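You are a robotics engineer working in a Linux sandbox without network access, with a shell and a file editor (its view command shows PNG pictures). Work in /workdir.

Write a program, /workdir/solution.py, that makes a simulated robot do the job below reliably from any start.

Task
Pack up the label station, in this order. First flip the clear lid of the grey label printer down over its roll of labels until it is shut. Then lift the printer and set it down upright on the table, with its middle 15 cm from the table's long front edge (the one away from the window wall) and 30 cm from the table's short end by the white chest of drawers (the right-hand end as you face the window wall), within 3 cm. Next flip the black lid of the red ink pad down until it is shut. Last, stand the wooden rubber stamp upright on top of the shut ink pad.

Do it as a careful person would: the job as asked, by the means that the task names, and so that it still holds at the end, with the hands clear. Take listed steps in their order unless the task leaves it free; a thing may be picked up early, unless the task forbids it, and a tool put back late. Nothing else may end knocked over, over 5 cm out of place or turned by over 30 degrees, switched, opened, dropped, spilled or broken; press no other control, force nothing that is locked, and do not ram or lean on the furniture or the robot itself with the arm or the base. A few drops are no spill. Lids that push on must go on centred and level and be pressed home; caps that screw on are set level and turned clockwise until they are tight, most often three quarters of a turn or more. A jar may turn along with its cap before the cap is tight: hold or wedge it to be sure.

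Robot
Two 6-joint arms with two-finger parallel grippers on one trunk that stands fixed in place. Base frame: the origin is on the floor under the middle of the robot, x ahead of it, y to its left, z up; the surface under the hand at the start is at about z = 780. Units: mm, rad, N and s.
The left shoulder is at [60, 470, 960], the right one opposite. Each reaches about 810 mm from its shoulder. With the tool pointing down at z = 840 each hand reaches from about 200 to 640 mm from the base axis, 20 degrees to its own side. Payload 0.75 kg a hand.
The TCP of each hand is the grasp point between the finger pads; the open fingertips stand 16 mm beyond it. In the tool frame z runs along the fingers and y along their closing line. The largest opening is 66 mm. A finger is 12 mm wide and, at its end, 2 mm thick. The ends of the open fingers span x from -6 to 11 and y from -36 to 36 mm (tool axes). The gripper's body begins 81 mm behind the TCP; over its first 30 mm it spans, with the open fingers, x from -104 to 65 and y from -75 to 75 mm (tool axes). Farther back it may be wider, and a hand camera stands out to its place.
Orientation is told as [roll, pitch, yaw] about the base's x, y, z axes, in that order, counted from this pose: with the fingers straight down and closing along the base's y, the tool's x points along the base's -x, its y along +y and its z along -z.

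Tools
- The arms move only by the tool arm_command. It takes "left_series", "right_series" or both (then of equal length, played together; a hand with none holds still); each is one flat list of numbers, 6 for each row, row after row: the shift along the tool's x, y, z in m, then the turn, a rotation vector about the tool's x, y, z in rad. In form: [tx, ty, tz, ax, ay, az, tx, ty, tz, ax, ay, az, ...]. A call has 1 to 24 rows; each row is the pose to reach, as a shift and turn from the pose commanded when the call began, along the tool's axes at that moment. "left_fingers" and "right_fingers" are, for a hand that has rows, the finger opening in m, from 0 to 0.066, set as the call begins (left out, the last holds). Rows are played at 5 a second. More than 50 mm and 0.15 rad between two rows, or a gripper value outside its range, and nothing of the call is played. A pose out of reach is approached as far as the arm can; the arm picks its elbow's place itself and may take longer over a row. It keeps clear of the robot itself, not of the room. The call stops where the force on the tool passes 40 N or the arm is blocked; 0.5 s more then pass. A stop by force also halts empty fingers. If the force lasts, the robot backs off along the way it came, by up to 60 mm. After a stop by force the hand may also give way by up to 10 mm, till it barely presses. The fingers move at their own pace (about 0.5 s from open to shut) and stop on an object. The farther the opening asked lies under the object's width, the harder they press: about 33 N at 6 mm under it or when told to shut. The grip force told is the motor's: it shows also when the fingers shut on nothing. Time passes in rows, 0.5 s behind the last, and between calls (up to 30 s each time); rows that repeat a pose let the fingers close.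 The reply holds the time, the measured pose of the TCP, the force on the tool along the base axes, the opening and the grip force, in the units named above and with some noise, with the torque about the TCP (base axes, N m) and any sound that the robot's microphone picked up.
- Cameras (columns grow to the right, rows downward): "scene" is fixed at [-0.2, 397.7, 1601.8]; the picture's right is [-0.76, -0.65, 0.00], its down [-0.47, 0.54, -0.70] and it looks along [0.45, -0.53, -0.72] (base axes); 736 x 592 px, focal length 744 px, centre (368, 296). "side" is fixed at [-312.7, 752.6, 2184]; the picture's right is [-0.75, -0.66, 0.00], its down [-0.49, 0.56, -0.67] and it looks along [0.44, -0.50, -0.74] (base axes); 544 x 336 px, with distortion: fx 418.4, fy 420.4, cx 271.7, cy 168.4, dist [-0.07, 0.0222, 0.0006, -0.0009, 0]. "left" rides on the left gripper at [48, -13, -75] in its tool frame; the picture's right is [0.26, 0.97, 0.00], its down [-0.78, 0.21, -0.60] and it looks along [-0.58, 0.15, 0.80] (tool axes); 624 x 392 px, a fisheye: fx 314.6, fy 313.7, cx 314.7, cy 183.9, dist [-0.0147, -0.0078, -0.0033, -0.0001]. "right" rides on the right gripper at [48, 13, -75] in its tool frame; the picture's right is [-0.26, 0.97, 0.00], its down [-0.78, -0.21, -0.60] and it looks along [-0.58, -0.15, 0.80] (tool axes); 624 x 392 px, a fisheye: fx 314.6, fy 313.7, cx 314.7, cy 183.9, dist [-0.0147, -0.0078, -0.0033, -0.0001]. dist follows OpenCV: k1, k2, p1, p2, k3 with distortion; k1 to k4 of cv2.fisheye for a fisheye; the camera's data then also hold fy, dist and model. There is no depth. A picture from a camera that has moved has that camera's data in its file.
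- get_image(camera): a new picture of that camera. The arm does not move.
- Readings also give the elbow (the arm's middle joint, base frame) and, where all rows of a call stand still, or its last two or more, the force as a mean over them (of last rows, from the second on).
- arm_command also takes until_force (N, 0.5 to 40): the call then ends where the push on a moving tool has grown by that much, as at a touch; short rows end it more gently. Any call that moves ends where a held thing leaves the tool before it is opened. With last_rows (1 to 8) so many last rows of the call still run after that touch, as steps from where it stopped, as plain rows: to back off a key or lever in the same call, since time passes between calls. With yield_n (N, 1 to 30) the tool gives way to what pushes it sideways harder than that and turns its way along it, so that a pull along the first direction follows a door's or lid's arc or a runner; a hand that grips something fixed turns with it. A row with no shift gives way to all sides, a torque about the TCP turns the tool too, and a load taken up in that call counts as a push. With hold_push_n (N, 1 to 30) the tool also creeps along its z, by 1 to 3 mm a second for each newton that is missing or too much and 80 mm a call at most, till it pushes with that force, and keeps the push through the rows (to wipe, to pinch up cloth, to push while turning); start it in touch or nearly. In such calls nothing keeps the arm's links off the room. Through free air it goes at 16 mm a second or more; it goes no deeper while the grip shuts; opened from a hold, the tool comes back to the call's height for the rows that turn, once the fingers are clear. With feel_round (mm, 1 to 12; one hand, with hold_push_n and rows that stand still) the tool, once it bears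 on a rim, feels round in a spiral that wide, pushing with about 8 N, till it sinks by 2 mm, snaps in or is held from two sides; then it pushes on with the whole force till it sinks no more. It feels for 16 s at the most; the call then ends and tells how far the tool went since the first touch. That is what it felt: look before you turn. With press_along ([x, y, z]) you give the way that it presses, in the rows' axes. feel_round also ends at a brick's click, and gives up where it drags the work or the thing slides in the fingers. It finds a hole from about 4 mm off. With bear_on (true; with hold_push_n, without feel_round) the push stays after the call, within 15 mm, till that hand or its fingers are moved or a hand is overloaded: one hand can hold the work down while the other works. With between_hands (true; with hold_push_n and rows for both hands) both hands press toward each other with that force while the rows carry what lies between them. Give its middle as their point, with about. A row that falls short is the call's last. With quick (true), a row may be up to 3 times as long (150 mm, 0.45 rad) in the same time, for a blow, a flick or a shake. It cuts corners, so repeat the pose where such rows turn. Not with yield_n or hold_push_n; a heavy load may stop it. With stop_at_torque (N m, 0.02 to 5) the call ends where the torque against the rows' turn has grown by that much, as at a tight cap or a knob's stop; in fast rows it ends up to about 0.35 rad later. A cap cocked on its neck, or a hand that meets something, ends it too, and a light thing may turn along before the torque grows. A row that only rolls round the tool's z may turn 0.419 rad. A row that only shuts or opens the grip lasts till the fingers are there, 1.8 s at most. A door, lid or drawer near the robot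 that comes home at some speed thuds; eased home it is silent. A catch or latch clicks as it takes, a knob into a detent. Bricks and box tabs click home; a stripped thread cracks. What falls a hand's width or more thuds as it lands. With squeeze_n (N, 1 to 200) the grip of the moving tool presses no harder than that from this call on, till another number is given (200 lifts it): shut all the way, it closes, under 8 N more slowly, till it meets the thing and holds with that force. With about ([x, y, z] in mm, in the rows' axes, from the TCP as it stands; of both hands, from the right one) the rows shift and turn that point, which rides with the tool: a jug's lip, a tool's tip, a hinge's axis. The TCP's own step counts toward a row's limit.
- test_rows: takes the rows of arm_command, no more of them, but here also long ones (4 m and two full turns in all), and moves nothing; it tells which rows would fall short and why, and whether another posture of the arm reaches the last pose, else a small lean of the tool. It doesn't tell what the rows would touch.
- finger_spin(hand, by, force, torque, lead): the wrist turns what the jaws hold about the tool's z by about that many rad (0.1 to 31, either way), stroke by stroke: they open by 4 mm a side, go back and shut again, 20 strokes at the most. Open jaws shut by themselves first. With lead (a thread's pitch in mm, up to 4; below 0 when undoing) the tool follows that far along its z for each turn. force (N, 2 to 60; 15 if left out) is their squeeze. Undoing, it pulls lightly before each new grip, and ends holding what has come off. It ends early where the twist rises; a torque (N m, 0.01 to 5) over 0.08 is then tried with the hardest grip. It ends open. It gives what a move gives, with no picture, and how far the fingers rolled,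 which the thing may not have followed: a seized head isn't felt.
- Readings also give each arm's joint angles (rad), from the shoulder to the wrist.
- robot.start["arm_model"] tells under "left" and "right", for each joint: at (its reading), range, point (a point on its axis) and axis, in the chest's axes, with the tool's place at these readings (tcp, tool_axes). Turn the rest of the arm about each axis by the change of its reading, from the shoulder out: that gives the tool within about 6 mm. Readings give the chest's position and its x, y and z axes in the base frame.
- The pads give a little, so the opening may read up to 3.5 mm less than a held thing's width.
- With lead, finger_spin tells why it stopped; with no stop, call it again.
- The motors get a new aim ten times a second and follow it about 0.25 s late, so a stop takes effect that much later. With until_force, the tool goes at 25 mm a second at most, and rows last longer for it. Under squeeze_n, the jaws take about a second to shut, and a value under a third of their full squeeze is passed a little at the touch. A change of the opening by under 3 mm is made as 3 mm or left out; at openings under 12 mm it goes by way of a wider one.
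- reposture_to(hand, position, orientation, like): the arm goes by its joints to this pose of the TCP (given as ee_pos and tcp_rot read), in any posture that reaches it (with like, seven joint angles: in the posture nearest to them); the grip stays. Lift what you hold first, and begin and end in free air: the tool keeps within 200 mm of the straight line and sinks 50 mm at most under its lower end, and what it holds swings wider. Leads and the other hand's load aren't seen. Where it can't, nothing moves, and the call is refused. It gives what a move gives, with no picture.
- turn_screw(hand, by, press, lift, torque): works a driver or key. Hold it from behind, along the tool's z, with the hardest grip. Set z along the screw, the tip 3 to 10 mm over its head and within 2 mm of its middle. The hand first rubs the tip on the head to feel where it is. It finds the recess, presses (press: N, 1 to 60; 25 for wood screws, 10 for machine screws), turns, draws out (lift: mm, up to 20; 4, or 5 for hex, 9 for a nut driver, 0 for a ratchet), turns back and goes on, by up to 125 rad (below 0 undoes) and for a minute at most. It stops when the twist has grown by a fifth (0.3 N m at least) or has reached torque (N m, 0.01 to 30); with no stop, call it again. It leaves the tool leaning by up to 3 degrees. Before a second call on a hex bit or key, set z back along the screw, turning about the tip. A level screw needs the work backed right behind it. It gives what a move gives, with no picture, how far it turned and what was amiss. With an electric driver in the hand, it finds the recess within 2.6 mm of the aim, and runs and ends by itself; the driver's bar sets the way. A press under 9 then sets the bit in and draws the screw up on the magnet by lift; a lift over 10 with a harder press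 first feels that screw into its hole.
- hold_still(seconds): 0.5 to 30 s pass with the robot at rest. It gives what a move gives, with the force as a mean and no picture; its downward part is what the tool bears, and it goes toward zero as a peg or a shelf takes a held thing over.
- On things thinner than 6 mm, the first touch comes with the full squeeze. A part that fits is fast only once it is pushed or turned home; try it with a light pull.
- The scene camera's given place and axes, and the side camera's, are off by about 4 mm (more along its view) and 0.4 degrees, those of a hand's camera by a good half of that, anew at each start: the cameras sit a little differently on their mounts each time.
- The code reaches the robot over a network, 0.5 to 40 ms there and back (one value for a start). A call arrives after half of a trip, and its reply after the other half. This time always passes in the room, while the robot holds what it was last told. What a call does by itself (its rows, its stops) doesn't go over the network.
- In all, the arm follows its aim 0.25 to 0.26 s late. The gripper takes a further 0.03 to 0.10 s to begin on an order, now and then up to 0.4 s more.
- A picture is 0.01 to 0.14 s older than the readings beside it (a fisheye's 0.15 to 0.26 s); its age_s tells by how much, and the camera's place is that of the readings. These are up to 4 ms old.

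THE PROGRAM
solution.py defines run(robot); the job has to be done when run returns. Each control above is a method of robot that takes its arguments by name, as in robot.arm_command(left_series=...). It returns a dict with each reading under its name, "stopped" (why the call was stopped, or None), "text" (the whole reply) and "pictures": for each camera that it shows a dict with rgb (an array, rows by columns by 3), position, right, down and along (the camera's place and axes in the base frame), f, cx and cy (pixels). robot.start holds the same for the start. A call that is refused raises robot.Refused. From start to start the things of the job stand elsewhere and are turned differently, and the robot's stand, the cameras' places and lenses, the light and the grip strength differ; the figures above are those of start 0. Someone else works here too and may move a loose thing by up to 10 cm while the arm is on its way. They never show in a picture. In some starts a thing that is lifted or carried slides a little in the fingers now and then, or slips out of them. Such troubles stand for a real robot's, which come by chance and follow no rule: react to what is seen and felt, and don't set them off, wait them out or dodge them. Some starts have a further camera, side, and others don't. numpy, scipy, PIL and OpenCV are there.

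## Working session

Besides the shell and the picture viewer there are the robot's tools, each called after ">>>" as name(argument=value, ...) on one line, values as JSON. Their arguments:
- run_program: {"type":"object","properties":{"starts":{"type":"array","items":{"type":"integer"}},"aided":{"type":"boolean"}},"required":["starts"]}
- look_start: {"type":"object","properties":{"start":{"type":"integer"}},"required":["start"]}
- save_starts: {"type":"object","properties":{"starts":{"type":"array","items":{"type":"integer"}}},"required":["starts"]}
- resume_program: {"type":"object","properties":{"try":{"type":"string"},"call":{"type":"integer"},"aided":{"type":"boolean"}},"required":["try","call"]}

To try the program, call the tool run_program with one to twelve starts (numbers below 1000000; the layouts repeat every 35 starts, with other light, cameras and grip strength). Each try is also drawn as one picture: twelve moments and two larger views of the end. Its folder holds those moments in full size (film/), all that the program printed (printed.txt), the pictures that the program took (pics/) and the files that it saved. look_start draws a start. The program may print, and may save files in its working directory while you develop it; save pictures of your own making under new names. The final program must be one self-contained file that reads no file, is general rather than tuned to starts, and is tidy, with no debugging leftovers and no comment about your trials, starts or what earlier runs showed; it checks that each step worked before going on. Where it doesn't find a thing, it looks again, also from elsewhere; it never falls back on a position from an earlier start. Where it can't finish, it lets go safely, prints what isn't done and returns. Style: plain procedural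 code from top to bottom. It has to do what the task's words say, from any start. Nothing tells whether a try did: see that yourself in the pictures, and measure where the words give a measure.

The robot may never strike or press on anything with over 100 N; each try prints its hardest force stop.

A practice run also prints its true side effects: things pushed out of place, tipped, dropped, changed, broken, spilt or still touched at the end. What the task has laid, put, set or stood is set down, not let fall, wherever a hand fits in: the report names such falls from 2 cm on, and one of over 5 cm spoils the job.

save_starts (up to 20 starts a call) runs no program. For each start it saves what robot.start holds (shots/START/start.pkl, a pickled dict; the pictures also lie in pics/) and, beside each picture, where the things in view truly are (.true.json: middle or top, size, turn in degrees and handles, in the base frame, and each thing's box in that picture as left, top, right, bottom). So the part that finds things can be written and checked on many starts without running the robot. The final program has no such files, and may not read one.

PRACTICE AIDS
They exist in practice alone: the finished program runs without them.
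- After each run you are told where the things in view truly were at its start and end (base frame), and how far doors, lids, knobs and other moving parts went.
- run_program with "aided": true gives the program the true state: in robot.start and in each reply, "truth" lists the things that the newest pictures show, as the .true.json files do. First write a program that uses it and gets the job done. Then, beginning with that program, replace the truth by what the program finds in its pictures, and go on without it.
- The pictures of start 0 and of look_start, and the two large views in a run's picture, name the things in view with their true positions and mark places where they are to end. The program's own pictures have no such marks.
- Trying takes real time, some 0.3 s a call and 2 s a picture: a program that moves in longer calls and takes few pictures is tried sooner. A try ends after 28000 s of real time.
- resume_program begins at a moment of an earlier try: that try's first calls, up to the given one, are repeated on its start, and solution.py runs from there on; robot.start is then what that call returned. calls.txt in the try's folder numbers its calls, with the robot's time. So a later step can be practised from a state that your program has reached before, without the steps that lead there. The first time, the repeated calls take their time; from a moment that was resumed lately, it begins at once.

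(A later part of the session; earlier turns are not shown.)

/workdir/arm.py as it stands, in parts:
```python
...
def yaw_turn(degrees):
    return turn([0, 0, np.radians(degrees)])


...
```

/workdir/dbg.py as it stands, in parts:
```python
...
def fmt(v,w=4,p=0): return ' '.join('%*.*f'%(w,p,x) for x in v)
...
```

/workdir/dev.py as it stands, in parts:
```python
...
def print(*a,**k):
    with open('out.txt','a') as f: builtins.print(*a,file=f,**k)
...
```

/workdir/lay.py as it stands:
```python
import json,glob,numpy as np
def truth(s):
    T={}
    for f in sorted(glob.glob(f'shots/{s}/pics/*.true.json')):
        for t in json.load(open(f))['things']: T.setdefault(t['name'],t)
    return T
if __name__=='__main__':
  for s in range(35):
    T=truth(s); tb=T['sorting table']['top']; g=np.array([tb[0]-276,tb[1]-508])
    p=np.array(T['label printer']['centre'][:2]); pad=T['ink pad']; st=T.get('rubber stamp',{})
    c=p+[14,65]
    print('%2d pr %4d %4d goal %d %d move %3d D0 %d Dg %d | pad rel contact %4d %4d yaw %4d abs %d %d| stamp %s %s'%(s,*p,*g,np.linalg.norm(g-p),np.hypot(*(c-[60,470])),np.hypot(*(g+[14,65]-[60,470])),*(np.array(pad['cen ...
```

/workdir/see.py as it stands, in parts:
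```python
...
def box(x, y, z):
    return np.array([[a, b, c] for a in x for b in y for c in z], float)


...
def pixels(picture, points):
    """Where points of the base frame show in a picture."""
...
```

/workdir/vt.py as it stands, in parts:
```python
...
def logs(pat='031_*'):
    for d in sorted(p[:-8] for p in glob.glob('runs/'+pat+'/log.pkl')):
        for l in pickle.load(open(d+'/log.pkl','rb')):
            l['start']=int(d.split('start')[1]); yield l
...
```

```bash
cd /workdir && cat look.py pad.py
```

```text
# ---------------------------------------------------------------- finding the things

PARKED = {'left': (np.array([330.0, 480.0, 1040.0]), aim(0, 82)),
          'right': (np.array([330.0, -440.0, 1040.0]), aim(0, 82))}
TOUR = {'left': ((330, 380), (480, 330), (330, 200), (480, 150), (400, 20)),
        'right': ((420, -140), (400, -10), (420, -290))}
FINGER_EDGES = np.array([[(12.6, 43, -20), (8.8, 33, 0), (-1.5, 33, 0), (-3.8, 33, -26)],
                         [(-6.6, -33, -26), (-1.3, -33, 0), (8.6, -33, 0), (13.7, -38, -20)]])


def park(hand):
    travel(hand, *PARKED[hand], fingers=66)


def learn_mount(hand, picture):
    """Where the open fingers show in a hand's picture tells how its camera is shifted on its mount."""
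    edges = FINGER_EDGES if hand == 'right' else FINGER_EDGES[:, ::-1] * [1, -1, 1]
    tip, tool = measured(hand)
    points = tip + np.linspace(edges[:, :-1], edges[:, 1:], 12).reshape(12, -1, 3) @ tool.T
    along = np.diff(pixels(picture, points), axis=0)[1:]
    outside = along[..., ::-1] * [-1, 1] / np.linalg.norm(along, axis=-1, keepdims=True)
    light = np.log(cv2.GaussianBlur(picture['rgb'].astype(np.float32).mean(axis=2), (0, 0), 1.0) + 6)

    def contrast(shift, width):
        where = pixels(picture, points[1:-1] - tool @ shift)
        step = sample(light, where + width * outside) - sample(light, where - width * outside)
        return np.clip(step, -0.3, 0.5).mean() - 0.0002 * shift @ shift
    shift, _ = climb(lambda s: contrast(s, 3), np.zeros(3), (2.5, 2, 2.5), 10)
    shift, fit = climb(lambda s: contrast(s, 1.2), shift, (0.6, 0.6, 0.6), 8)
    dprint('  mount', hand, fmt(shift, 4, 1), '%.2f' % fit)  # DEV
    if fit > STATE[hand]['mount fit']:
        STATE[hand].update({'mount': shift, 'mount fit': fit})


def take_picture(camera):
    picture = dict(note(STATE['robot'].get_image(camera=camera))['pictures'][camera])
    if camera in HANDS:
        (read_tip, read_tool), (tip, tool) = forward(camera, read_joints(camera))[:2], measured(camera)
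        R = tool @ read_tool.T
        picture.update({k: R @ picture[k] for k in ('right', 'down', 'along')},
                       position=tip + R @ (picture['position'] - read_tip))
        if opening(camera) > 65:
            learn_mount(camera, picture)
        picture['position'] = picture['position'] + tool @ STATE[camera]['mount']
    return read_colours(picture, camera)


def learn_zeros(hand, picture, model, frame, yaw):
    """Things stand flat on the table, so any lean or height that a hand's camera sees in them is
    an error in the zeros of its joints. Corrects the zeros and returns the frame as it then is."""
    arm, middle = STATE[hand], middle_of(model)
    tip, _, J, _ = forward(hand, joints(hand))
    centre = at(frame, *middle)
    shifts = lambda point: 1000 * J[:3] + np.cross(J[3:].T, point - tip).T
    H = np.vstack([J[3:], shifts(centre)[2]])
    error = np.r_[turn_between(frame[1], yaw_turn(heading(frame) if yaw is None else yaw)),
                  TABLE_Z + middle[2] - centre[2]]
    noise = np.r_[np.radians([model['lean'], model['lean'], 90 if yaw is None else 1.5]), 3.5]
    doubt = arm['doubt'] + np.diag(0.1 * ZERO_DOUBT) ** 2
    gain = doubt @ H.T @ np.linalg.inv(H @ doubt @ H.T + np.diag(noise ** 2))
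    change = gain @ error
    arm.update(zero=arm['zero'] + change, q=arm['q'] + change, doubt=doubt - gain @ H @ doubt)
    centre, camera = (p + shifts(p) @ change for p in (centre, picture['position']))
    centre = camera + (centre - camera) * (TABLE_Z + middle[2] - camera[2]) / (centre - camera)[2]
    axes = yaw_turn(azimuth(turn(J[3:] @ change) @ frame[1][:, 0]))
    return centre - axes @ middle, axes


def sight(camera, model, near=None, yaw=None):
    """The frame of a thing in a new picture, or None if it isn't clearly there.
    yaw is its heading as a fixed camera saw it, if that is how it was found."""
    picture = take_picture(camera)
    frame, model = locate(picture, model, near) if picture else (None, model)
    if frame is None or camera not in HANDS:
        return frame
    STATE['last seen'] = model
    unmoved = yaw is not None and apart(frame[0], near[0]) < 45 and abs((heading(frame) - yaw + 180) % 360 - 180) < 12
    return learn_zeros(camera, picture, model, frame, yaw if unmoved else None)


def view_of(hand, point, back, height):
    """A pose a little short of a point, as seen from the shoulder, from which the hand's camera shows it."""
    az = outward(hand, point)
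    tip = at_height(point - back * yaw_turn(az)[:, 0], height)
    return tip, aim(az, steepest(hand, tip, az, 84))


def guesses(hand, model, last):
    """Places to try for a thing, each with its heading if a fixed camera saw it: where it last was, what the
    fixed cameras show, also with the arms out of their way, and what the hand sees on a tour over the table."""
    yield last, None
    for arms_aside in (False, True):
        if arms_aside:
            park('left')
            park('right')
        for camera in STATE['fixed cameras']:
            frame = sight(camera, model)
            yield frame, frame and heading(frame)
    for x, y in TOUR[hand]:
        travel(hand, *view_of(hand, np.array([x, y, TABLE_Z]), 110, 240), fingers=66)
        yield sight(hand, model), None


def look_at(hand, model, viewpoint, last=None):
    """Bring a hand's camera to a thing until it is seen where it is expected."""
    for frame, yaw in guesses(hand, model, last):
        for _ in range(4):
            if frame is None:
                break
            travel(hand, *viewpoint(frame), fingers=66)
            expected, frame, yaw = frame, sight(hand, model, frame, yaw), None
            if frame and apart(frame[0], expected[0]) < 12:
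                return frame
    raise Unfinished(f'the {model["name"]} is not found')


# ---------------------------------------------------------------- the ink pad and the stamp
# The pad's frame has y running toward the hinge of its lid.

KNOB_HEIGHT = 62.0
OVER_PAD = PAD_HEIGHT + 15
FINGERTIP_ROW = 100


def pad_view(frame):
    return view_of('left', frame[0], 35, 150)


def stamp_view(frame):
    return view_of('left', frame[0], 25, 135)


def flip_pad_lid(frame):
    """Come down behind the lid with shut fingers and push it over, first high up and then low down.
    The fingers do not sink as they push, which would drag a leaning lid farther open."""
    path = [at(frame, 0, y, z) for y, z in ((86, 115), (86, 62), (0, 62), (66, 36), (-20, 36))]
    az = outward('left', frame[0])
    tool = aim(az, min(steepest('left', point, az) for point in path))
    travel('left', path[0], tool, fingers=0)
    move('left', [(point, tool) for point in path[1:]], step=10)
    r1('pushed', 'left', frame)  # DEV
    move('left', [(at_height(planned('left')[0], 115), tool)])


def shut_pad_lid():
    frame = look_at('left', OPEN_PAD, pad_view)
    for _ in range(3):
        flip_pad_lid(frame)
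        frame = look_at('left', ANY_PAD, pad_view, frame)
        if STATE['last seen'] is SHUT_PAD:
            return frame
    raise Unfinished("the ink pad's lid does not shut")


def knob_pose(point, pitch, lift):
    """The hand's pose around the knob of a stamp that stands so many mm above a point on the table."""
    tool = aim(outward('left', point), pitch)
    return at_height(point, KNOB_HEIGHT + lift) + tool @ [-3.6, 0, 13], tool


def holds_knob():
    return 24 < opening('left') < 34


def pinch_knob(point, pitch, lift):
    settle('left', knob_pose(point, pitch, lift + 40), fingers=66, within=3)
    settle('left', knob_pose(point, pitch, lift), 8, within=2)
    set_fingers('left', 0)
    r1('knob', 'left', (point, np.eye(3)))  # DEV
    return holds_knob()


def set_stamp_down(point, pitch, lift):
    move('left', [knob_pose(point, pitch, OVER_PAD)], 12)
    settle('left', knob_pose(point, pitch, lift + 8), 4, within=2)
    move('left', [knob_pose(point, pitch, lift - 4)], 2, hold=1)
    r1('set', 'left', (point, np.eye(3)))  # DEV


def pad_stays(pad):
    """Whether the hand's camera, looking past the held stamp, shows the pad where it was."""
    picture = take_picture('left')
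    if not picture:
        return False
    dev_log('held', picture); LOG[-1]['pad'] = pad  # DEV
    colours = picture['colours']
    colours['black'][FINGERTIP_ROW:] = 0
    colours['black'][colours['orange'] > 0] = 0
    patch, lid = close_up(picture, pad[0], 130), dict(SHUT_PAD, around=[])
    was = np.r_[pad[0][:2], heading(pad)]
    place, _ = climb(lambda p: match(patch, lid['parts'], frame_of(p)) - np.sum((p - was) ** 2) / 30, was, (15, 15, 10))
    dprint('held', fmt(place - was), '%.2f' % quality(patch, lid, frame_of(place)))  # DEV
    return apart(place, was) < 15 and quality(patch, lid, frame_of(place)) > 0.1


def carry_stamp(start, lift, pad, pitch, pad_is_sure):
    """Take the pinched stamp low over the table to the pad and lower it onto the lid.
    If the arm is stopped or the pad has been moved, the stamp goes back to where it stood."""
    way = (pad[0] - start) * LEVEL
    near = start + way * max(0, 1 - 125 / np.linalg.norm(way))
    short = pad[0] - 1.5 * (88 - pitch) * yaw_turn(outward('left', pad[0]))[:, 0]
    path = ((start, lift + 14), (near, lift + 14), (near, OVER_PAD), (short, OVER_PAD))
    stopped = move('left', [knob_pose(point, pitch, height) for point, height in path], step=12, hold=2)
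    if not stopped and (pad_is_sure or pad_stays(pad)):
        set_stamp_down(pad[0], pitch, PAD_HEIGHT)
    elif holds_knob():
        set_stamp_down(start, pitch, lift)


def let_go_of_knob():
    set_fingers('left', 66)
    tip, tool = planned('left')
    move('left', [(at_height(tip, 130), tool)], 12)


def stand_stamp_on_pad(pad):
    stamp, on_pad, pad_is_sure = None, None, False
    for _ in range(5):
        model, lift = (STAMP_ON_PAD, PAD_HEIGHT) if on_pad else (STAMP, 0)
        stamp = look_at('left', model, stamp_view, on_pad or stamp)
        pitch = min(steepest('left', at_height(p, KNOB_HEIGHT + 15), outward('left', p)) for p in (stamp[0], pad[0]))
        dprint('pitch', pitch)  # DEV
        if pinch_knob(stamp[0], pitch, lift):
            carry_stamp(stamp[0], lift, pad, pitch, pad_is_sure)
        let_go_of_knob()
        travel('left', *pad_view(pad), fingers=66)
        on_pad = sight('left', STAMP_ON_PAD, pad)
        if on_pad and apart(on_pad[0], pad[0]) < 22:
            return
        before, pad = pad, look_at('left', SHUT_PAD, pad_view, pad)
        pad_is_sure = apart(before[0], pad[0]) < 10
    raise Unfinished('the stamp does not get onto the ink pad')
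```

```bash
cd /workdir && cat table.py printer.py m_p.py dbg.py
```

```text
# ---------------------------------------------------------------- the table's corner

FROM_FRONT_EDGE = 150.0
FROM_RIGHT_END = 300.0
PRINTER_MIDDLE = 5.0  # along its x: between the middles with and without the label tray


def edge_profile(picture, start, out, along):
    """For each mm from a spot on the table in a direction: how clearly a straight edge runs across there."""
    grid = plane(np.arange(-5, 345, 1.0), np.arange(-110, 130, 2.0), 0)
    where = pixels(picture, start + grid @ np.array([out, along, UP]))
    tone = cv2.blur(sample(picture['tone'], where) * [4, 2, 1], (13, 9))
    seen = cv2.erode(np.floor(sample(picture['free'], where)), np.ones((21, 13)))[5:-5]
    step = np.linalg.norm(tone[10:] - tone[:-10], axis=-1)
    RAW.append((step * seen).sum(axis=1) / np.maximum(seen.sum(axis=1), 1))  # DEV
    step = step / np.maximum(cv2.dilate(step, np.ones((21, 1))), 0.3)
    return (step * seen).sum(axis=1) / np.maximum(seen.sum(axis=1), 30)


def fit_corner(picture, start):
    """The frame of the table's front right corner, from the first edges outward of a spot on the table."""
    turns = [yaw_turn(yaw) for yaw in np.arange(-6, 6.1, 0.5)]
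    edges = []
    for k in (0, 1):
        profiles = np.array([edge_profile(picture, start, -R[:, k], R[:, 1 - k]) for R in turns])
        clear = profiles.max(axis=0) > 0.7
        if not clear.any():
            return None
        profiles[:, clear.argmax() + 18:] = 0
        edges.append(profiles)
    best = np.argmax(edges[0].max(axis=1) * edges[1].max(axis=1))
    DEVI[:] = best, edges[0][best].argmax(), edges[1][best].argmax()  # DEV
    return start - turns[best] @ [edges[0][best].argmax(), edges[1][best].argmax(), 0], turns[best]


def find_printer_goal():
    """Where the printer's frame belongs, once two looks at the table's corner agree on it."""
    goals = []
    for x, y, az in ((430, -350, -100), (405, -385, -104), (455, -330, -108), (385, -345, -96), (440, -410, -100)):
        travel('right', np.array([x, y, TABLE_Z + 240]), aim(az, 88), fingers=66)
        picture = take_picture('right')
        dev_log('corner' + '2' * bool(goals), picture)  # DEV
        corner = picture and fit_corner(picture, np.array([x + 10, y - 30, TABLE_Z]))
        if corner:
            goal = at(corner, FROM_FRONT_EDGE - PRINTER_MIDDLE, FROM_RIGHT_END, 0)
            dprint('  goal', fmt(goal), '%.1f' % heading(corner))  # DEV
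            for earlier in goals:
                if apart(earlier, goal) < 12:
                    return (earlier + goal) / 2
            goals.append(goal)
    raise Unfinished('the edges of the table are not found')
RAW = []; DEVI = []  # DEV


# ---------------------------------------------------------------- the printer
# Its frame has x running from the label tray to the hinge of the lid.

LID_HINGE = np.array([110.0, 0.0, 63.0])
PRINTER_WEIGHT = 8.5
TAB_PITCH = 79
LIFT = 42.0
MOST_ROLL = 21


def printer_view(frame, x, y, z, az=0):
    tip, az = at(frame, x, y, z), heading(frame) + az
    return tip, aim(az, steepest('right', tip, az, 84, 55, 548))


def sweep_pose(frame, x, y, z):
    """The fingers reach in from the printer's right, at an offset from the hinge."""
    tip, az = at(frame, *(LID_HINGE + [x, y, z])), heading(frame) + 68
    return tip, aim(az, steepest('right', tip, az, 42, 15, 535))


def flip_printer_lid(frame):
    """Sweep the lid forward from behind and press on it; tells if the latch was heard to take."""
    on_lid = lambda z: (at(frame, *(LID_HINGE + [-88, -35, z])), frame[1] @ aim(55, 52))
    arc = [sweep_pose(frame, 40 * np.sin(a) - 84 * np.cos(a), -42, 40 * np.cos(a) + 84 * np.sin(a) + 5)
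           for a in np.radians([100, 85, 70, 55, 40, 25, 10])]
    behind = [sweep_pose(frame, *p) for p in ((-20, -140, 115), (92, -115, 72), (92, -42, 72))]
    STATE['heard'] = ''
    if move('right', behind, fingers=0) or move('right', arc + [on_lid(52)], step=15):
        return False
    for z, push in ((42, 0), (38, 0), (36, 3), (36, 6), (36, 9), (36, 12), (36, 15)):
        if move('right', [on_lid(z)], step=6, push=push) or 'click' in STATE['heard']:
            break
    r1('click%d' % push, 'right', frame)  # DEV
    move('right', [on_lid(70)])
    return 'click' in STATE['heard']


def look_and_flip(frame):
    """Find the printer and flip its lid; returns its frame and whether the latch was heard."""
    STATE['clear height'] = 220
    frame = look_at('right', PRINTER, lambda f: printer_view(f, -60, 0, 175), frame)
    frame = look_at('right', PRINTER, lambda f: printer_view(f, -65, -55, 165, 55), frame)
    latched = flip_printer_lid(frame)
    if latched:
        STATE['clear height'] = 150
    return frame, latched


def shut_printer_lid():
    frame = None
    for _ in range(3):
        frame, latched = look_and_flip(frame)
        if latched:
            return frame
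    raise Unfinished("the printer's lid does not latch")


def tab_pose(frame, x, z):
    return at(frame, x, 1, z), frame[1] @ aim(0, TAB_PITCH)


def holds_tab():
    return 45 < opening('right') < 52


def pinch_tab(frame):
    """The printer is wider than the gripper opens; only the tab of its latched lid fits between the fingers.
    They narrow on the way down to keep off the latch beside it."""
    settle('right', tab_pose(frame, -2, 106), 10, fingers=58)
    if move('right', [tab_pose(frame, -2, 91)], 4, hold=1):
        return False
    r1('down', 'right', frame)  # DEV
    set_fingers('right', 52)
    move('right', [tab_pose(frame, -1.5, 85)], 2, hold=1)
    set_fingers('right', 0)
    r1('shut', 'right', frame)  # DEV
    return holds_tab()


def holding_pose(frame, shift, roll):
    """The hand's pose when the pinched printer is shifted and tipped about its left bottom edge."""
    edge, R = at(frame, 0, 65, 0), turn(-np.radians(roll) * frame[1][:, 0])
    tip, tool = tab_pose(frame, -1.5, 85)
    return edge + shift + R @ (tip - edge), R @ tool


def held_at(frame):
    """The shift and the roll of the pinched printer."""
    tip, tool = planned('right')
    roll = -np.degrees(np.arcsin(tool[2, 1]))
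    return tip - holding_pose(frame, 0 * UP, roll)[0], roll


def least_roll(frame, shift, shoulder_angle):
    """How far the printer must tip to be shifted without the shoulder rising above an angle."""
    low, high = 0, 45
    for _ in range(12):
        roll = (low + high) / 2
        if inverse('right', *holding_pose(frame, shift, roll), STATE['right']['q'])[1] < shoulder_angle:
            low = roll
        else:
            high = roll
    return low


def carry_printer(frame, goal):
    """Lift the pinched printer, take it toward the goal and set it down.
    Far out the shoulder can hold this load but not raise it. There it stays put while the elbow lifts and
    the wrist swings the printer inward, maybe only a part of the way; it lands on an edge and is eased flat.
    Returns where the printer should then be, and whether it was held all the way."""
    far = apart(frame[0], shoulder('right')) > 465
    shoulder_angle = STATE['right']['q'][1] if far else -np.inf
    roll = lambda shift: least_roll(frame, shift, shoulder_angle)

    def shift_to(shift, step, push=-PRINTER_WEIGHT):
        here = held_at(frame)[0]
        stages = np.linspace(here, shift, 2 + int(np.linalg.norm(shift - here) / 8))[1:]
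        return move('right', [holding_pose(frame, s, roll(s)) for s in stages], step, push)

    way = next(w for w in np.linspace(goal - frame[0], 0 * UP, 21) if roll(w) < MOST_ROLL)
    dprint('hop r %.0f way %s of %s roll %.0f' % (apart(frame[0], shoulder('right')), fmt(way), fmt(goal - frame[0]), roll(way)))  # DEV
    STATE['right']['way'][1] = 0
    stopped = shift_to(4 * UP, 1.5) or shift_to(LIFT * UP, 4) or shift_to(way + (LIFT - roll(way)) * UP, 8)
    r1('leg', 'right', frame, True)  # DEV
    if stopped:
        way = held_at(frame)[0] * LEVEL
    if holds_tab():
        shift_to(way + 6 * UP, 4)
    if holds_tab():
        shift_to(way - 2 * UP, 1.5, 0)
    if holds_tab():
        rolls = np.r_[np.arange(held_at(frame)[1], 0, -1.5), 0]
        move('right', [holding_pose(frame, way - 2 * UP, r) for r in rolls], 4)
    r1('leg', 'right', frame, True)  # DEV
    return (frame[0] + way, frame[1]), holds_tab() and not stopped


def let_go_of_tab():
    set_fingers('right', 58)
    tip, tool = planned('right')
    move('right', [(at_height(tip, 118), tool)], 8)


def move_printer(frame):
    goal = find_printer_goal()
    set_down = False
    for attempt in range(10):
        frame = look_at('right', PRINTER, lambda f: tab_pose(f, -22, 125), frame)
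        if set_down and apart(frame[0], goal) < 10 + attempt // 2:
            dprint('placed', fmt(frame[0] - goal))  # DEV
            return
        pinched = pinch_tab(frame)
        if pinched:
            frame, set_down = carry_printer(frame, goal)
        let_go_of_tab()
        if not pinched:
            frame, _ = look_and_flip(frame)
    raise Unfinished('the printer does not get to its place')
def show(tag,frame):
    T={t['name']:t for t in snap('scene').get('truth',[])+snap('left').get('truth',[])}
    p,l=T.get('ink pad'),T.get('ink pad lid')
    dprint(tag,STATE["reading"]["time"],'tip',fmt(frame[1].T@(measured('left')[0]-frame[0])),'pad',p and fmt(frame[1].T@(np.array(p['centre'])-frame[0])),p and (p['yaw'],p['tilt']),'lid',l and l['now'])
def run(robot):
    robot.start['pictures']={'scene':0}
    begin(robot)
    frame = look_at('left', OPEN_PAD, pad_view)
    dprint(frame[0],heading(frame))
    path = [at(frame, 0, y, z) for y, z in ((86, 115), (86, 62), (60,62),(40,62),(20,62),(0, 62), (0,63),(0,62),(22,53),(44,45),(66,36),(45,36),(25,36),(5,36), (-20, 36))]
    az = outward('left', frame[0])
    tool = aim(az, min(steepest('left', point, az) for point in path))
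    travel('left', path[0], tool, fingers=0); show('top',frame)
    for p in path[1:]:
        move('left', [(p, tool)], step=10); show('go',frame)
import pickle, builtins
import numpy as np
np.set_printoptions(precision=1,suppress=True,linewidth=200)
def dprint(*a,**k):
    with open('out.txt','a') as f: builtins.print(*a,file=f,**k)
def fmt(v,w=4,p=0): return ' '.join('%*.*f'%(w,p,x) for x in v)
def dev_reply(r):
    for t in r.get('truth',[]): STATE.setdefault('T',{})[t['name']]=t
    if 'time' not in r or r is STATE['robot'].start: return
    extra=[l for l in r.get('text','').split('\n') if not l.startswith(('left_','right_','time','chest','left joints','right joints','truth','stops so far'))]
    if extra: dprint('  >>',[l[:110] for l in extra])
def snap(c='scene'):
    return note(STATE['robot'].get_image(camera=c))
def truth(n): return STATE['T'][n]
def lag(hand):
    q = read_joints(hand)
    return q - inverse(hand, *STATE[hand]['command'], q)
def pose_text():
    T={t['name']:t for t in snap().get('truth',[])}
    t=truth('label printer'); c=np.array(t['centre'])
    y=[T[n]['axis'] for n in ('printer lid','printer power switch') if n in T]
    x=-np.array(T['printer lid latch']['axis']) if 'printer lid latch' in T else None
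    o=' P %s yaw %d tilt %d'%(fmt(c),t['yaw']+90,t['tilt'])
    if y and x is not None:
        y=np.array(y[0]); R=np.c_[x,y,np.cross(x,y)]
        o+=' FL,FR,RL,RR '+fmt([(c+R@[a,b,-40])[2]-780 for a,b in((-81,65),(-81,-65),(109,65),(109,-65))],3)
    return o
LOG=[]
def dev_log(tag,picture):
    LOG.append(dict(tag=tag,hand=picture['camera'],pic={k:v for k,v in picture.items() if k not in('colours','tone','free')},truth=dict(STATE.get('T',{})),width={h:opening(h) for h in HANDS},zero={h:STATE[h]['zero'].copy() for h in HANDS},q={h:read_joints(h) for h in HANDS}))
def dev_save():
    pickle.dump(LOG,open('log.pkl','wb'))
def dev_name(model):
    return {'green':'label printer','orange':'rubber stamp'}.get(model['mark'][0],'ink pad')
def dev_sight(camera,picture,model,frame,fit):
    n=dev_name(model); t=STATE.get('T',{}).get(n)
    dev_log(n+' '+model['mark'][0],picture)
    o='  t%3.0f %-5s %-7s q%.2f at %s yaw %4.0f lean %.1f'%(STATE['reading']['time'],camera,n.split()[1],fit,fmt(frame[0]),azimuth(frame[1][:,0]),np.degrees(np.arccos(min(1,frame[1][2,2]))))
    if 'lid' in model: o+=' lid %d'%model['lid']
    if 'lid' in model and 'ink pad lid' in STATE.get('T',{}): o+='/%d'%STATE['T']['ink pad lid']['now']
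    if t: o+=' | true %s yaw %d tilt %d'%(fmt(t['centre'][:2]),t['yaw']+90*(n=='label printer'),t['tilt'])
    if camera in HANDS: o+=' zero '+fmt(np.degrees(STATE[camera]['zero']),4,1)
    dprint(o)
def r1(tag,h='right',frame=None,pic=False):
    tip=measured(h)[0]
    if frame is not None: tip=frame[1].T@(tip-frame[0])
    r=STATE['reading']
    dprint('%-6s t%3.0f tip %s d%3.0f e%s F%s lag%s w%.1f g%.0f'%(tag,r['time'],fmt(tip),stretch(h,*measured(h)),fmt(-shortfall(h),3),fmt(r[h+'_ft_force'],3),fmt(1000*lag(h)[:3],3),r[h+'_grip_width'],r[h+'_gripper_force']),pose_text() if pic and 'T' in STATE else '')
def latch(tag):
    v=None
    for c in ('right','scene'):
        T={t['name']:t for t in snap(c).get('truth',[])}
        if 'printer lid latch' in T: v=T['printer lid latch']['now']; break
    t=truth('label printer'); tip=measured('right')[0]
    dprint('LATCH %-8s %s  P %s yaw %d tilt %d tip %s e %s w%.1f'%(tag,v,fmt(t['centre']),t['yaw']+90,t['tilt'],fmt(tip),fmt(-shortfall('right'),4,1),opening('right')))
```

View /workdir/v/a.png

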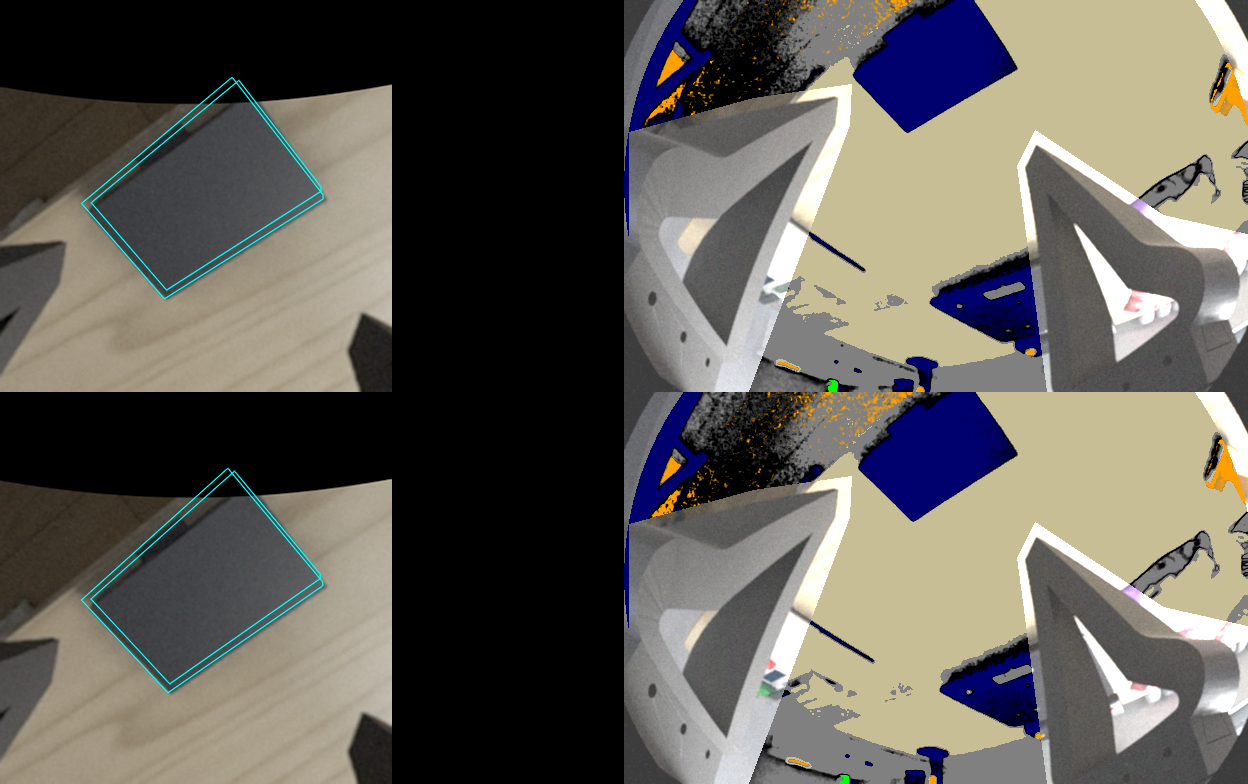

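```bash
cd /workdir && cat t16.py vt.py chk.py oo.sh; ls runs | tail -20; ./oo.sh 059 'pad|stamp|held' 170 | grep -A14 4043 | head -30
```

```text
exec(open('vt.py').read())
L=[l for l in logs('059_start4043') if l['hand']=='left' and l['tag'] in('ink pad black','rubber stamp orange')]
ims=[]
for l in L[:2]:
    p=read_colours(l['pic'],'left')
    place,q=find(p,SHUT_PAD); f,q=refine(p,SHUT_PAD,place)
    ims+= [overlay(p,SHUT_PAD,f,392),colour_view(p)]
save('v/a.png',mont(ims,2))
import pickle,glob,json,time
exec(open('dbg.py').read()); exec(open('arm.py').read()); exec(open('see.py').read())
from mont import *
from lay import truth as tr0
STATE.update(model=pickle.load(open('shots/0/start.pkl','rb'))['arm_model'],chest=np.array([0,0,960.]))
def logs(pat='031_*'):
    for d in sorted(p[:-8] for p in glob.glob('runs/'+pat+'/log.pkl')):
        for l in pickle.load(open(d+'/log.pkl','rb')):
            l['start']=int(d.split('start')[1]); yield l
def colour_view(p):
    c=p['colours']; o=np.full(p['rgb'].shape,128.)
    for k,col in (('wood',(200,190,150)),('black',(0,0,0)),('navy',(0,0,110)),('orange',(255,160,0)),('green',(0,255,0)),('red',(255,0,0))):
        w=np.clip(c[k],0,1)[...,None]; o=o*(1-w)+w*np.array(col)
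    o[p['free']<0.5]=p['rgb'][p['free']<0.5]*2.0+60
    return np.clip(o,0,255).astype(np.uint8)

def overlay(p,model,frame,size=320):
    parts=model['parts']; mid=np.mean([q.mean(0) for _,q in parts],0)
    pa=close_up(p,frame[0]+frame[1]@mid,model['reach'])
    w=cv2.resize(pa['where'].astype(np.float32),(size,size),interpolation=cv2.INTER_LINEAR)
    im=cv2.remap(p['rgb'],w[...,0],w[...,1],cv2.INTER_CUBIC); im=(255*(im/255.)**0.7).astype(np.uint8)
    for c,q in parts:
        if c.startswith('not'): continue
        d=(q@frame[1].T+frame[0]-pa['position'])@pa['axes'].T
        f=((d[:,:2]/d[:,2:]*pa['f']+PATCH/2+0.5)*size/PATCH-0.5)*16
        cv2.polylines(im,[cv2.convexHull(f.astype(np.int32))],True,(0,255,255),1,cv2.LINE_AA,4)
    return im
def wrap(a,m=360): return (a+m/2)%m-m/2
MODELS={'label printer':(lambda:PRINTER,90,360),'ink pad':(lambda:pad_model(100),0,360),'rubber stamp':(lambda:STAMP,0,180)}
import glob,re,sys,numpy as np
from lay import truth
for d in sorted(sum([glob.glob('runs/%s_*'%a) for a in sys.argv[1:]],[])):
    s=int(d.split('start')[1]); T=truth(s%35); o=[]; first={}
    L=open(d+'/out.txt').read().split('\n')
    for l in L:
        m=re.match(r'  t\s*(\d+) (\w+)\s+(\w+)\s+q(\S+) at\s+(\S+)\s+(\S+)',l)
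        if m:
            n={'printer':'label printer','pad':'ink pad','stamp':'rubber stamp'}[m[3]]
            first.setdefault(n,[]).append((m[2],float(m[4]),np.array([float(m[5]),float(m[6])])))
        if 'stopped' in l or 'reach' in l: o.append(l[6:70])
        if 'none' in l: o.append(' '.join(l.split()[1:]))
    for n,v in first.items():
        if n in T:
            e=[np.linalg.norm(p-T[n]['centre'][:2]) for c,q,p in v]
            o.append('%s %s'%(n.split()[1],' '.join('%s%.0f/%d'%(c[0],x,100*q) for (c,q,p),x in zip(v,e))))
    print(s,'hops',sum(l.startswith('hop') for l in L),'|',' | '.join(o))
#!/bin/bash
# oo.sh [run] [grep pattern]
n=$(ls -d runs/* | tail -1 | sed 's/runs.//; s/_.*//'); [ -n "$1" ] && [ "$1" != - ] && n=$(printf %03d $1)
for d in runs/${n}_*; do echo $d; grep -v "ik short" $d/out.txt | grep -E "${2:-.}" | cut -c1-${3:-170}; done
056_start12
056_start2
056_start24
057_start2
058_start0
059_start3530
059_start4002
059_start4005
059_start4012
059_start4022
059_start4029
059_start4036
059_start4043
059_start4051
059_start4058
059_start4066
059_start4073
060_start4012
061_start4012
062_start4012./oo.sh: line 3: printf: 059: invalid octal number
grep: runs/005_start23/out.txt: No such file or directory
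```

```bash
cd /workdir && grep -E 'pad|stamp|held|pitch|knob|set' runs/059_start4043/out.txt | cut -c1-190; cat lay.py; cat > t17.py <<'E'
exec(open('vt.py').read())
for l in logs('059_*'):
    if l['hand']=='left' and l['tag'].startswith(('ink pad','rubber')):
        n='ink pad' if l['tag'].startswith('ink') else 'rubber stamp'
        T=tr0(l['start']%35)[n]
        c=np.array(T['centre'],float); R=yaw_turn(T['yaw'])
        pts=box((-55,55),(-36,36),(0,))@R.T+[c[0],c[1],790] if n=='ink pad' else box((-31,31),(-14,14),(0,))@R.T+[c[0],c[1],785]
        px=pixels(l['pic'],pts); a=l['pic']['along']
        print(l['start'],l['tag'][:22].ljust(22),fmt(c[:2]),'rows',fmt([px[:,1].min(),px[:,1].max()]),'cols',fmt([px[:,0].min(),px[:,0].max()]),'tilt %.0f'%np.degrees(np.arccos(-a[2])))
E
python3 t17.py
```

```text
  sight scene ink pad none -0.04
  t 70 side  pad     q0.44 at  381   81  780 yaw  -90 lean 0.0 lid 100
  t 74 left  pad     q0.92 at  369   74  778 yaw  -89 lean 4.1 lid 100 zero  0.0  0.0  0.0  0.0  0.0  0.0
  sight left ink pad none -1.00
  t 87 left  pad     q0.79 at  373   92  792 yaw   95 lean 11.0 lid 0 zero -0.1 -0.2 -0.1 -2.8  1.2 -0.1
  sight left ink pad none -1.00
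  t 90 left  pad     q0.78 at  365   80  783 yaw   93 lean 7.0 lid 0 zero  0.0  0.3  0.2 -0.7 -0.1 -0.3
  t 90 scene stamp   q0.76 at  540  341  780 yaw  -54 lean 0.0
  t 93 left  stamp   q0.95 at  543  337  772 yaw  -41 lean 4.5 zero  0.1  0.4  0.3  0.6 -0.7 -0.4
pitch 88
knob   t101 tip    4   -0   47 d502 e  0   1  -2 F  3  -0   7 lag -3  -6  -3 w29.6 g33 
held   10    7    2 0.33
set    t116 tip    2   -4   64 d506 e -1  -1   4 F  1  -2   6 lag  0 -10  -7 w29.3 g33 
  t121 left  stamp   q0.64 at  352   59  774 yaw  -80 lean 3.3 zero  0.1  0.2  0.2 -0.2 -0.4 -0.4
END ['stand the stamp on the ink pad']
import json,glob,numpy as np
def truth(s):
    T={}
    for f in sorted(glob.glob(f'shots/{s}/pics/*.true.json')):
        for t in json.load(open(f))['things']: T.setdefault(t['name'],t)
    return T
if __name__=='__main__':
  for s in range(35):
    T=truth(s); tb=T['sorting table']['top']; g=np.array([tb[0]-276,tb[1]-508])
    p=np.array(T['label printer']['centre'][:2]); pad=T['ink pad']; st=T.get('rubber stamp',{})
    c=p+[14,65]
    print('%2d pr %4d %4d goal %d %d move %3d D0 %d Dg %d | pad rel contact %4d %4d yaw %4d abs %d %d| stamp %s %s'%(s,*p,*g,np.linalg.norm(g-p),np.hypot(*(c-[60,470])),np.hypot(*(g+[14,65]-[60,470])),*(np.array(pad['centre'][:2])-c),pad['yaw'],*pad['centre'][:2],st.get('centre',[0,0])[:2],st.get('yaw')))
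3530 ink pad red             375  179 rows   27  108 cols  235  382 tilt 44
3530 ink pad black           375  179 rows   29  111 cols  235  383 tilt 43
3530 rubber stamp orange     303  350 rows   25  104 cols  261  349 tilt 43
3530 rubber stamp orange     303  350 rows -126  -53 cols  431  513 tilt 43
4002 ink pad red             389  192 rows   -0   78 cols  127  221 tilt 43
4002 ink pad red             389  192 rows   32  115 cols  247  394 tilt 43
4002 ink pad red             389  192 rows   19  105 cols  241  390 tilt 43
4002 ink pad black           389  192 rows   20  107 cols  237  388 tilt 43
4002 rubber stamp orange     515  308 rows   17  100 cols  266  342 tilt 43
4002 rubber stamp orange     515  308 rows  112  165 cols  449  502 tilt 43
4005 ink pad red             338  152 rows   -1  133 cols  232  393 tilt 44
4005 ink pad black           338  152 rows  -11  129 cols  227  394 tilt 43
4005 rubber stamp orange     349  375 rows   31  109 cols  288  336 tilt 43
4005 rubber stamp orange     349  375 rows  -67    1 cols  526  563 tilt 43
4012 ink pad red             369   70 rows   -2  113 cols  244  403 tilt 44
4012 ink pad red             369   70 rows    1  117 cols  224  385 tilt 43
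4012 ink pad black           369   70 rows   -1  115 cols  223  382 tilt 43
4012 ink pad black           369   70 rows  -54   68 cols  271  437 tilt 44
4012 rubber stamp orange     319  234 rows   13   98 cols  284  354 tilt 43
4012 rubber stamp orange     319  234 rows -162  -98 cols  449  518 tilt 43
4022 ink pad red             442  118 rows  -17  132 cols  224  382 tilt 43
4022 ink pad black           442  118 rows  -31  121 cols  225  384 tilt 43
4022 ink pad black           442  118 rows  -18  130 cols  240  397 tilt 43
4022 rubber stamp orange     386  233 rows   16   94 cols  291  335 tilt 43
4022 rubber stamp orange     386  233 rows   12   91 cols  307  352 tilt 44
4022 rubber stamp orange     386  233 rows  -90  -14 cols  407  455 tilt 43
4029 ink pad red             414   41 rows  -16  127 cols  226  390 tilt 44
4029 ink pad black           414   41 rows  -20  124 cols  238  404 tilt 44
4029 rubber stamp orange     519  235 rows   32   75 cols  270  358 tilt 44
4029 rubber stamp orange     519  235 rows   42   73 cols  532  579 tilt 44
4036 ink pad red             295  120 rows   -1  115 cols  231  392 tilt 44
4036 ink pad black           295  120 rows    4  121 cols  230  393 tilt 43
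4036 rubber stamp orange     287  280 rows   15   89 cols  266  360 tilt 43
4036 rubber stamp orange     287  280 rows -100  -31 cols  430  511 tilt 43
4043 ink pad red             379   84 rows  -16  126 cols  229  394 tilt 44
4043 ink pad black           379   84 rows   -5  134 cols  224  387 tilt 44
4043 ink pad black           379   84 rows   -5  133 cols  245  407 tilt 44
4043 rubber stamp orange     543  353 rows   22  101 cols  292  375 tilt 43
4043 rubber stamp orange     543  353 rows   56  108 cols  601  629 tilt 43
4051 ink pad red             368  109 rows  -24  126 cols  240  388 tilt 43
4051 ink pad black           368  109 rows  -24  126 cols  237  384 tilt 44
4051 rubber stamp orange     498  246 rows   10   92 cols  291  369 tilt 43
4051 rubber stamp orange     498  246 rows   73  128 cols  489  538 tilt 43
4058 ink pad red             361  132 rows  -19  126 cols  229  394 tilt 43
4058 ink pad black           361  132 rows  -24  125 cols  231  400 tilt 43
4058 rubber stamp orange     352  293 rows   35   80 cols  268  360 tilt 43
4058 rubber stamp orange     352  293 rows  -63  -18 cols  447  523 tilt 43
4066 ink pad red             497   79 rows  -31  101 cols  275  378 tilt 50
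4066 ink pad red             497   79 rows  -25  105 cols  256  359 tilt 49
4066 ink pad black           497   79 rows  -30  102 cols  259  362 tilt 49
4066 rubber stamp orange     524  258 rows   30   81 cols  278  368 tilt 43
4066 rubber stamp orange     524  258 rows   27   80 cols  260  351 tilt 43
4066 rubber stamp orange     524  258 rows  -22   24 cols  496  561 tilt 50
4073 ink pad red             407   66 rows   -0  131 cols  214  380 tilt 43
4073 ink pad red             407   66 rows   19  141 cols  226  383 tilt 43
4073 ink pad black           407   66 rows   14  137 cols  227  386 tilt 44
4073 rubber stamp orange     283  319 rows    8   85 cols  270  363 tilt 43
4073 rubber stamp orange     283  319 rows   24  100 cols  255  345 tilt 43
4073 ink pad black           407   66 rows   10  134 cols  228  388 tilt 43
4073 ink pad black           407   66 rows   -1  127 cols  211  372 tilt 43
4073 rubber stamp orange     283  319 rows   27  103 cols  253  343 tilt 43
4073 rubber stamp orange     283  319 rows -197 -143 cols  440  517 tilt 43
```

```bash
cd /workdir && ls runs/059_start4043 runs/059_start4043/film; cat runs/059_start4043/printed.txt | head -20; grep -H held runs/0{46,47,59}_*/out.txt
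```

```text
runs/059_start4043:
calls.txt
film
film.png
log.pkl
out.txt
pics
printed.txt
solution.py

runs/059_start4043/film:
00_0s.png
01_12s.png
02_27s.png
03_39s.png
04_53s.png
05_65s.png
06_77s.png
07_87s.png
08_95s.png
09_106s.png
10_119s.png
11_126s.png
The label station is packed up.
runs/047_start3507/out.txt:held    1   -1    1 0.42
runs/047_start3511/out.txt:held   -2    1   -5 0.42
runs/047_start3516/out.txt:held   -1   -3   -2 0.43
runs/047_start3520/out.txt:held   -0    3    1 0.34
runs/047_start3521/out.txt:held   -6    0   -2 0.31
runs/047_start3522/out.txt:held   -0    0   -2 0.44
runs/047_start3525/out.txt:held   -5   -1   -4 0.28
runs/047_start3526/out.txt:held   -3    2   -1 0.27
runs/047_start3528/out.txt:held    4    8    5 0.34
runs/047_start3529/out.txt:held   -2   -1   -5 0.26
runs/047_start3532/out.txt:  >> ['stopped in row 5 (right hand): the held thing left the tool; the commanded pose is now the measured one']
runs/047_start3532/out.txt:held   -4   -2   -2 0.40
runs/059_start3530/out.txt:held    2    1   -2 0.44
runs/059_start4002/out.txt:held    3    6    0 0.44
runs/059_start4005/out.txt:held   -5    2   -1 0.43
runs/059_start4012/out.txt:held   -2    0   -4 0.42
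runs/059_start4022/out.txt:held   -4    0   -5 0.34
runs/059_start4029/out.txt:held   -2    2    1 0.29
runs/059_start4036/out.txt:held   -1    2   -2 0.40
runs/059_start4043/out.txt:held   10    7    2 0.33
runs/059_start4051/out.txt:held   -3    0   -2 0.32
runs/059_start4058/out.txt:held   -0    2    0 0.37
runs/059_start4066/out.txt:held    2    1    2 0.12
runs/059_start4073/out.txt:held   13    8   -1 0.41
runs/059_start4073/out.txt:held   -0   -4   -5 0.38
```

```bash
cd /workdir && grep -E 'pad|stamp|held|pitch|knob|set' runs/059_start4073/out.txt | cut -c1-190; grep -E 'pad|stamp|held|pitch|knob|set' runs/047_start3528/out.txt | cut -c1-190; grep -h 'left  pad' runs/0{47,59}_*/out.txt | awk '{print $0}' | grep 'lid 0' | sed 's/.*q0/q0/' | cut -c1-60 | awk '{print $1,$9}' | tr '\n' ';'
```

```text
  sight scene ink pad none -0.52
  t 66 side  pad     q0.34 at  409   80  780 yaw -165 lean 0.0 lid 100
  t 70 left  pad     q0.90 at  410   71  768 yaw -151 lean 4.9 lid 178 zero  0.0  0.0  0.0  0.0  0.0  0.0
  t 72 left  pad     q0.91 at  395   84  783 yaw -151 lean 1.7 lid 100 zero -0.0 -0.7 -0.4  0.0  3.3  0.0
  sight left ink pad none -1.00
  t 86 left  pad     q0.85 at  397   83  781 yaw   29 lean 3.8 lid 0 zero -0.0 -0.6 -0.3 -0.0  2.5  0.0
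  t 86 scene stamp   q0.88 at  290  317  780 yaw -140 lean 0.0
  t 90 left  stamp   q0.87 at  277  328  779 yaw -150 lean 1.6 zero  0.0 -0.5 -0.3  0.0  1.9  0.0
  t 92 left  stamp   q0.96 at  283  333  775 yaw -140 lean 1.3 zero -1.3 -0.5 -0.3 -0.6  1.7  7.2
pitch 88
knob   t103 tip    2   -2   48 d272 e -2   1  -1 F -4   2   1 lag  1  -8   2 w27.4 g33 
held   13    8   -1 0.41
set    t120 tip    4   -3   47 d272 e  0  -1   2 F  3  -2  12 lag -1 -20  -5 w27.4 g33 
  sight left rubber stamp none -1.00
  t129 left  pad     q0.90 at  414   90  782 yaw   38 lean 4.4 lid 0 zero -1.3 -0.5 -0.5 -0.6  1.6  7.2
  t131 left  pad     q0.87 at  416   86  782 yaw   37 lean 3.7 lid 0 zero -1.3 -0.4 -0.4 -0.6  1.0  7.2
  t135 left  stamp   q0.96 at  294  330  776 yaw -141 lean 0.6 zero -1.3 -0.3 -0.4 -0.5  0.5  7.2
pitch 88
knob   t141 tip    5   -3   51 d283 e  2  -1   1 F -0   0  10 lag -5 -19  -6 w28.5 g33 
held   -0   -4   -5 0.38
set    t155 tip    5   -5   67 d535 e  2  -2   7 F 10 -12  12 lag -4 -11 -14 w28.5 g33 
  t161 left  stamp   q0.82 at  423   83  781 yaw -158 lean 1.1 zero -1.3 -0.3 -0.5 -0.6  0.4  7.2
END ['stand the stamp on the ink pad']
  t 68 scene pad     q0.47 at  513  104  780 yaw   16 lean 0.0
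  t 72 left  pad     q0.67 at  510  125  775 yaw   98 lean 3.2 zero  0.0  0.0  0.0  0.0  0.0  0.0
  sight left ink pad none -1.00
  t 84 left  pad     q0.84 at  507  111  781 yaw   98 lean 0.4 zero  0.0 -0.3 -0.2  2.0 -0.7  0.8
  t 84 scene stamp   q0.88 at  360  428  780 yaw -129 lean 0.0
  t 88 left  stamp   q0.96 at  366  425  776 yaw -134 lean 1.4 zero  0.0 -0.2 -0.1  2.1 -0.8  0.8
pitch 78
knob   t 94 tip    6   -2   49 d279 e  0  -1  -1 F  4   2   7 lag -2  -8  -2 w27.7 g33 
held    4    8    5 0.34
set    t108 tip    6   -5   65 d544 e  1  -1   4 F 12 -11  12 lag  1 -12 -11 w27.7 g33 
  t113 left  stamp   q0.80 at  512  110  778 yaw -161 lean 1.6 zero -0.7 -0.2 -0.3  1.7 -0.6  4.7
END ['stand the stamp on the ink pad']
q0.95 1.7;q0.90 1.0;q0.85 0.8;q0.82 1.7;q0.91 1.7;q0.79 8.2;q0.81 6.5;q0.83 0.8;q0.84 2.9;q0.79 11.0;q0.78 7.0;q0.82 3.2;q0.85 0.6;q0.66 0.6;q0.85 3.8;q0.90 4.4;q0.87 3.7;
```

```bash
cd /workdir && grep -H 'left  pad' runs/059_*/out.txt | grep -v 'lid 0' | cut -c6-120; grep -H -E 'goal|placed' runs/059_*/out.txt | cut -c6-100
```

```text
059_start3530/out.txt:  t 71 left  pad     q0.77 at  375  169  775 yaw   63 lean 2.2 lid 100 zero  0.0  0.0  0.0  0
059_start4002/out.txt:  t 79 left  pad     q0.56 at  369  186  778 yaw   58 lean 1.9 lid 100 zero  0.0  0.0  0.0  0
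059_start4002/out.txt:  t 82 left  pad     q0.67 at  395  186  778 yaw   58 lean 2.0 lid 100 zero -0.0 -0.1 -0.1 -0
059_start4002/out.txt:  t 84 left  pad     q0.89 at  389  192  780 yaw   58 lean 0.7 lid 100 zero -0.0 -0.3 -0.2 -0
059_start4005/out.txt:  t 74 left  pad     q0.82 at  342  143  776 yaw   24 lean 2.1 lid 100 zero  0.0  0.0  0.0  0
059_start4012/out.txt:  t 69 left  pad     q0.85 at  370   65  775 yaw   31 lean 0.9 lid 100 zero  0.0  0.0  0.0  0
059_start4012/out.txt:  t 71 left  pad     q0.89 at  380   74  777 yaw   36 lean 0.5 lid 100 zero -0.8 -0.3 -0.2 -0
059_start4022/out.txt:  t102 left  pad     q0.82 at  449  120  778 yaw    9 lean 1.9 lid 100 zero  0.0  0.0  0.0  0
059_start4029/out.txt:  t 68 left  pad     q0.76 at  420   35  780 yaw   94 lean 1.3 lid 100 zero  0.0  0.0  0.0  0
059_start4036/out.txt:  t 98 left  pad     q0.91 at  293  107  781 yaw -147 lean 2.1 lid 100 zero  0.0  0.0  0.0  0
059_start4043/out.txt:  t 74 left  pad     q0.92 at  369   74  778 yaw  -89 lean 4.1 lid 100 zero  0.0  0.0  0.0  0
059_start4051/out.txt:  t 99 left  pad     q0.88 at  377  109  776 yaw  175 lean 1.8 lid 100 zero  0.0  0.0  0.0  0
059_start4058/out.txt:  t 68 left  pad     q0.78 at  360  140  776 yaw   97 lean 2.9 lid 100 zero  0.0  0.0  0.0  0
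059_start4066/out.txt:  t103 left  pad     q0.65 at  495   80  779 yaw  148 lean 1.3 lid 100 zero  0.0  0.0  0.0  0
059_start4066/out.txt:  t105 left  pad     q0.71 at  505   86  778 yaw  150 lean 0.7 lid 100 zero -0.3 -0.0 -0.0 -1
059_start4073/out.txt:  t 70 left  pad     q0.90 at  410   71  768 yaw -151 lean 4.9 lid 178 zero  0.0  0.0  0.0  0
059_start4073/out.txt:  t 72 left  pad     q0.91 at  395   84  783 yaw -151 lean 1.7 lid 100 zero -0.0 -0.7 -0.4  0
059_start3530/out.txt:  goal  385 -258  780 -0.5
059_start3530/out.txt:  goal  384 -257  780 0.0
059_start3530/out.txt:placed   -1   -3    0
059_start4002/out.txt:  goal  423 -252  780 0.0
059_start4002/out.txt:  goal  423 -252  780 0.0
059_start4002/out.txt:placed   -3    2    0
059_start4005/out.txt:  goal  426 -248  780 -1.5
059_start4005/out.txt:  goal  427 -247  780 -1.5
059_start4005/out.txt:placed   -4   -0    0
059_start4012/out.txt:  goal  423 -313  780 1.0
059_start4012/out.txt:  goal  422 -313  780 1.0
059_start4012/out.txt:placed   -3    1    0
059_start4022/out.txt:  goal  439 -309  780 -0.5
059_start4022/out.txt:  goal  439 -308  780 -0.5
059_start4022/out.txt:placed   -2   -0    0
059_start4029/out.txt:  goal  432 -302  780 0.0
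059_start4029/out.txt:  goal  431 -302  780 0.0
059_start4029/out.txt:placed   -2    2    0
059_start4036/out.txt:  goal  365 -246  780 0.0
059_start4036/out.txt:  goal  366 -246  780 -0.5
059_start4036/out.txt:placed   -2    1    0
059_start4043/out.txt:  goal  474 -261  780 1.5
059_start4043/out.txt:  goal  474 -284  780 1.5
059_start4043/out.txt:  goal  476 -250  780 1.0
059_start4043/out.txt:placed   -4    2    0
059_start4051/out.txt:  goal  428 -296  780 -1.0
059_start4051/out.txt:  goal  429 -297  780 -0.5
059_start4051/out.txt:placed   -2   -3    0
059_start4058/out.txt:  goal  428 -203  780 -1.0
059_start4058/out.txt:  goal  430 -202  780 -1.5
059_start4058/out.txt:placed   -1    2    0
059_start4066/out.txt:  goal  481 -247  780 0.0
059_start4066/out.txt:  goal  481 -298  780 0.0
059_start4066/out.txt:  goal  481 -247  780 0.5
059_start4066/out.txt:placed   -3    5    0
059_start4073/out.txt:  goal  376 -253  780 1.5
059_start4073/out.txt:  goal  376 -252  780 1.0
059_start4073/out.txt:placed   -3   -1    0
```

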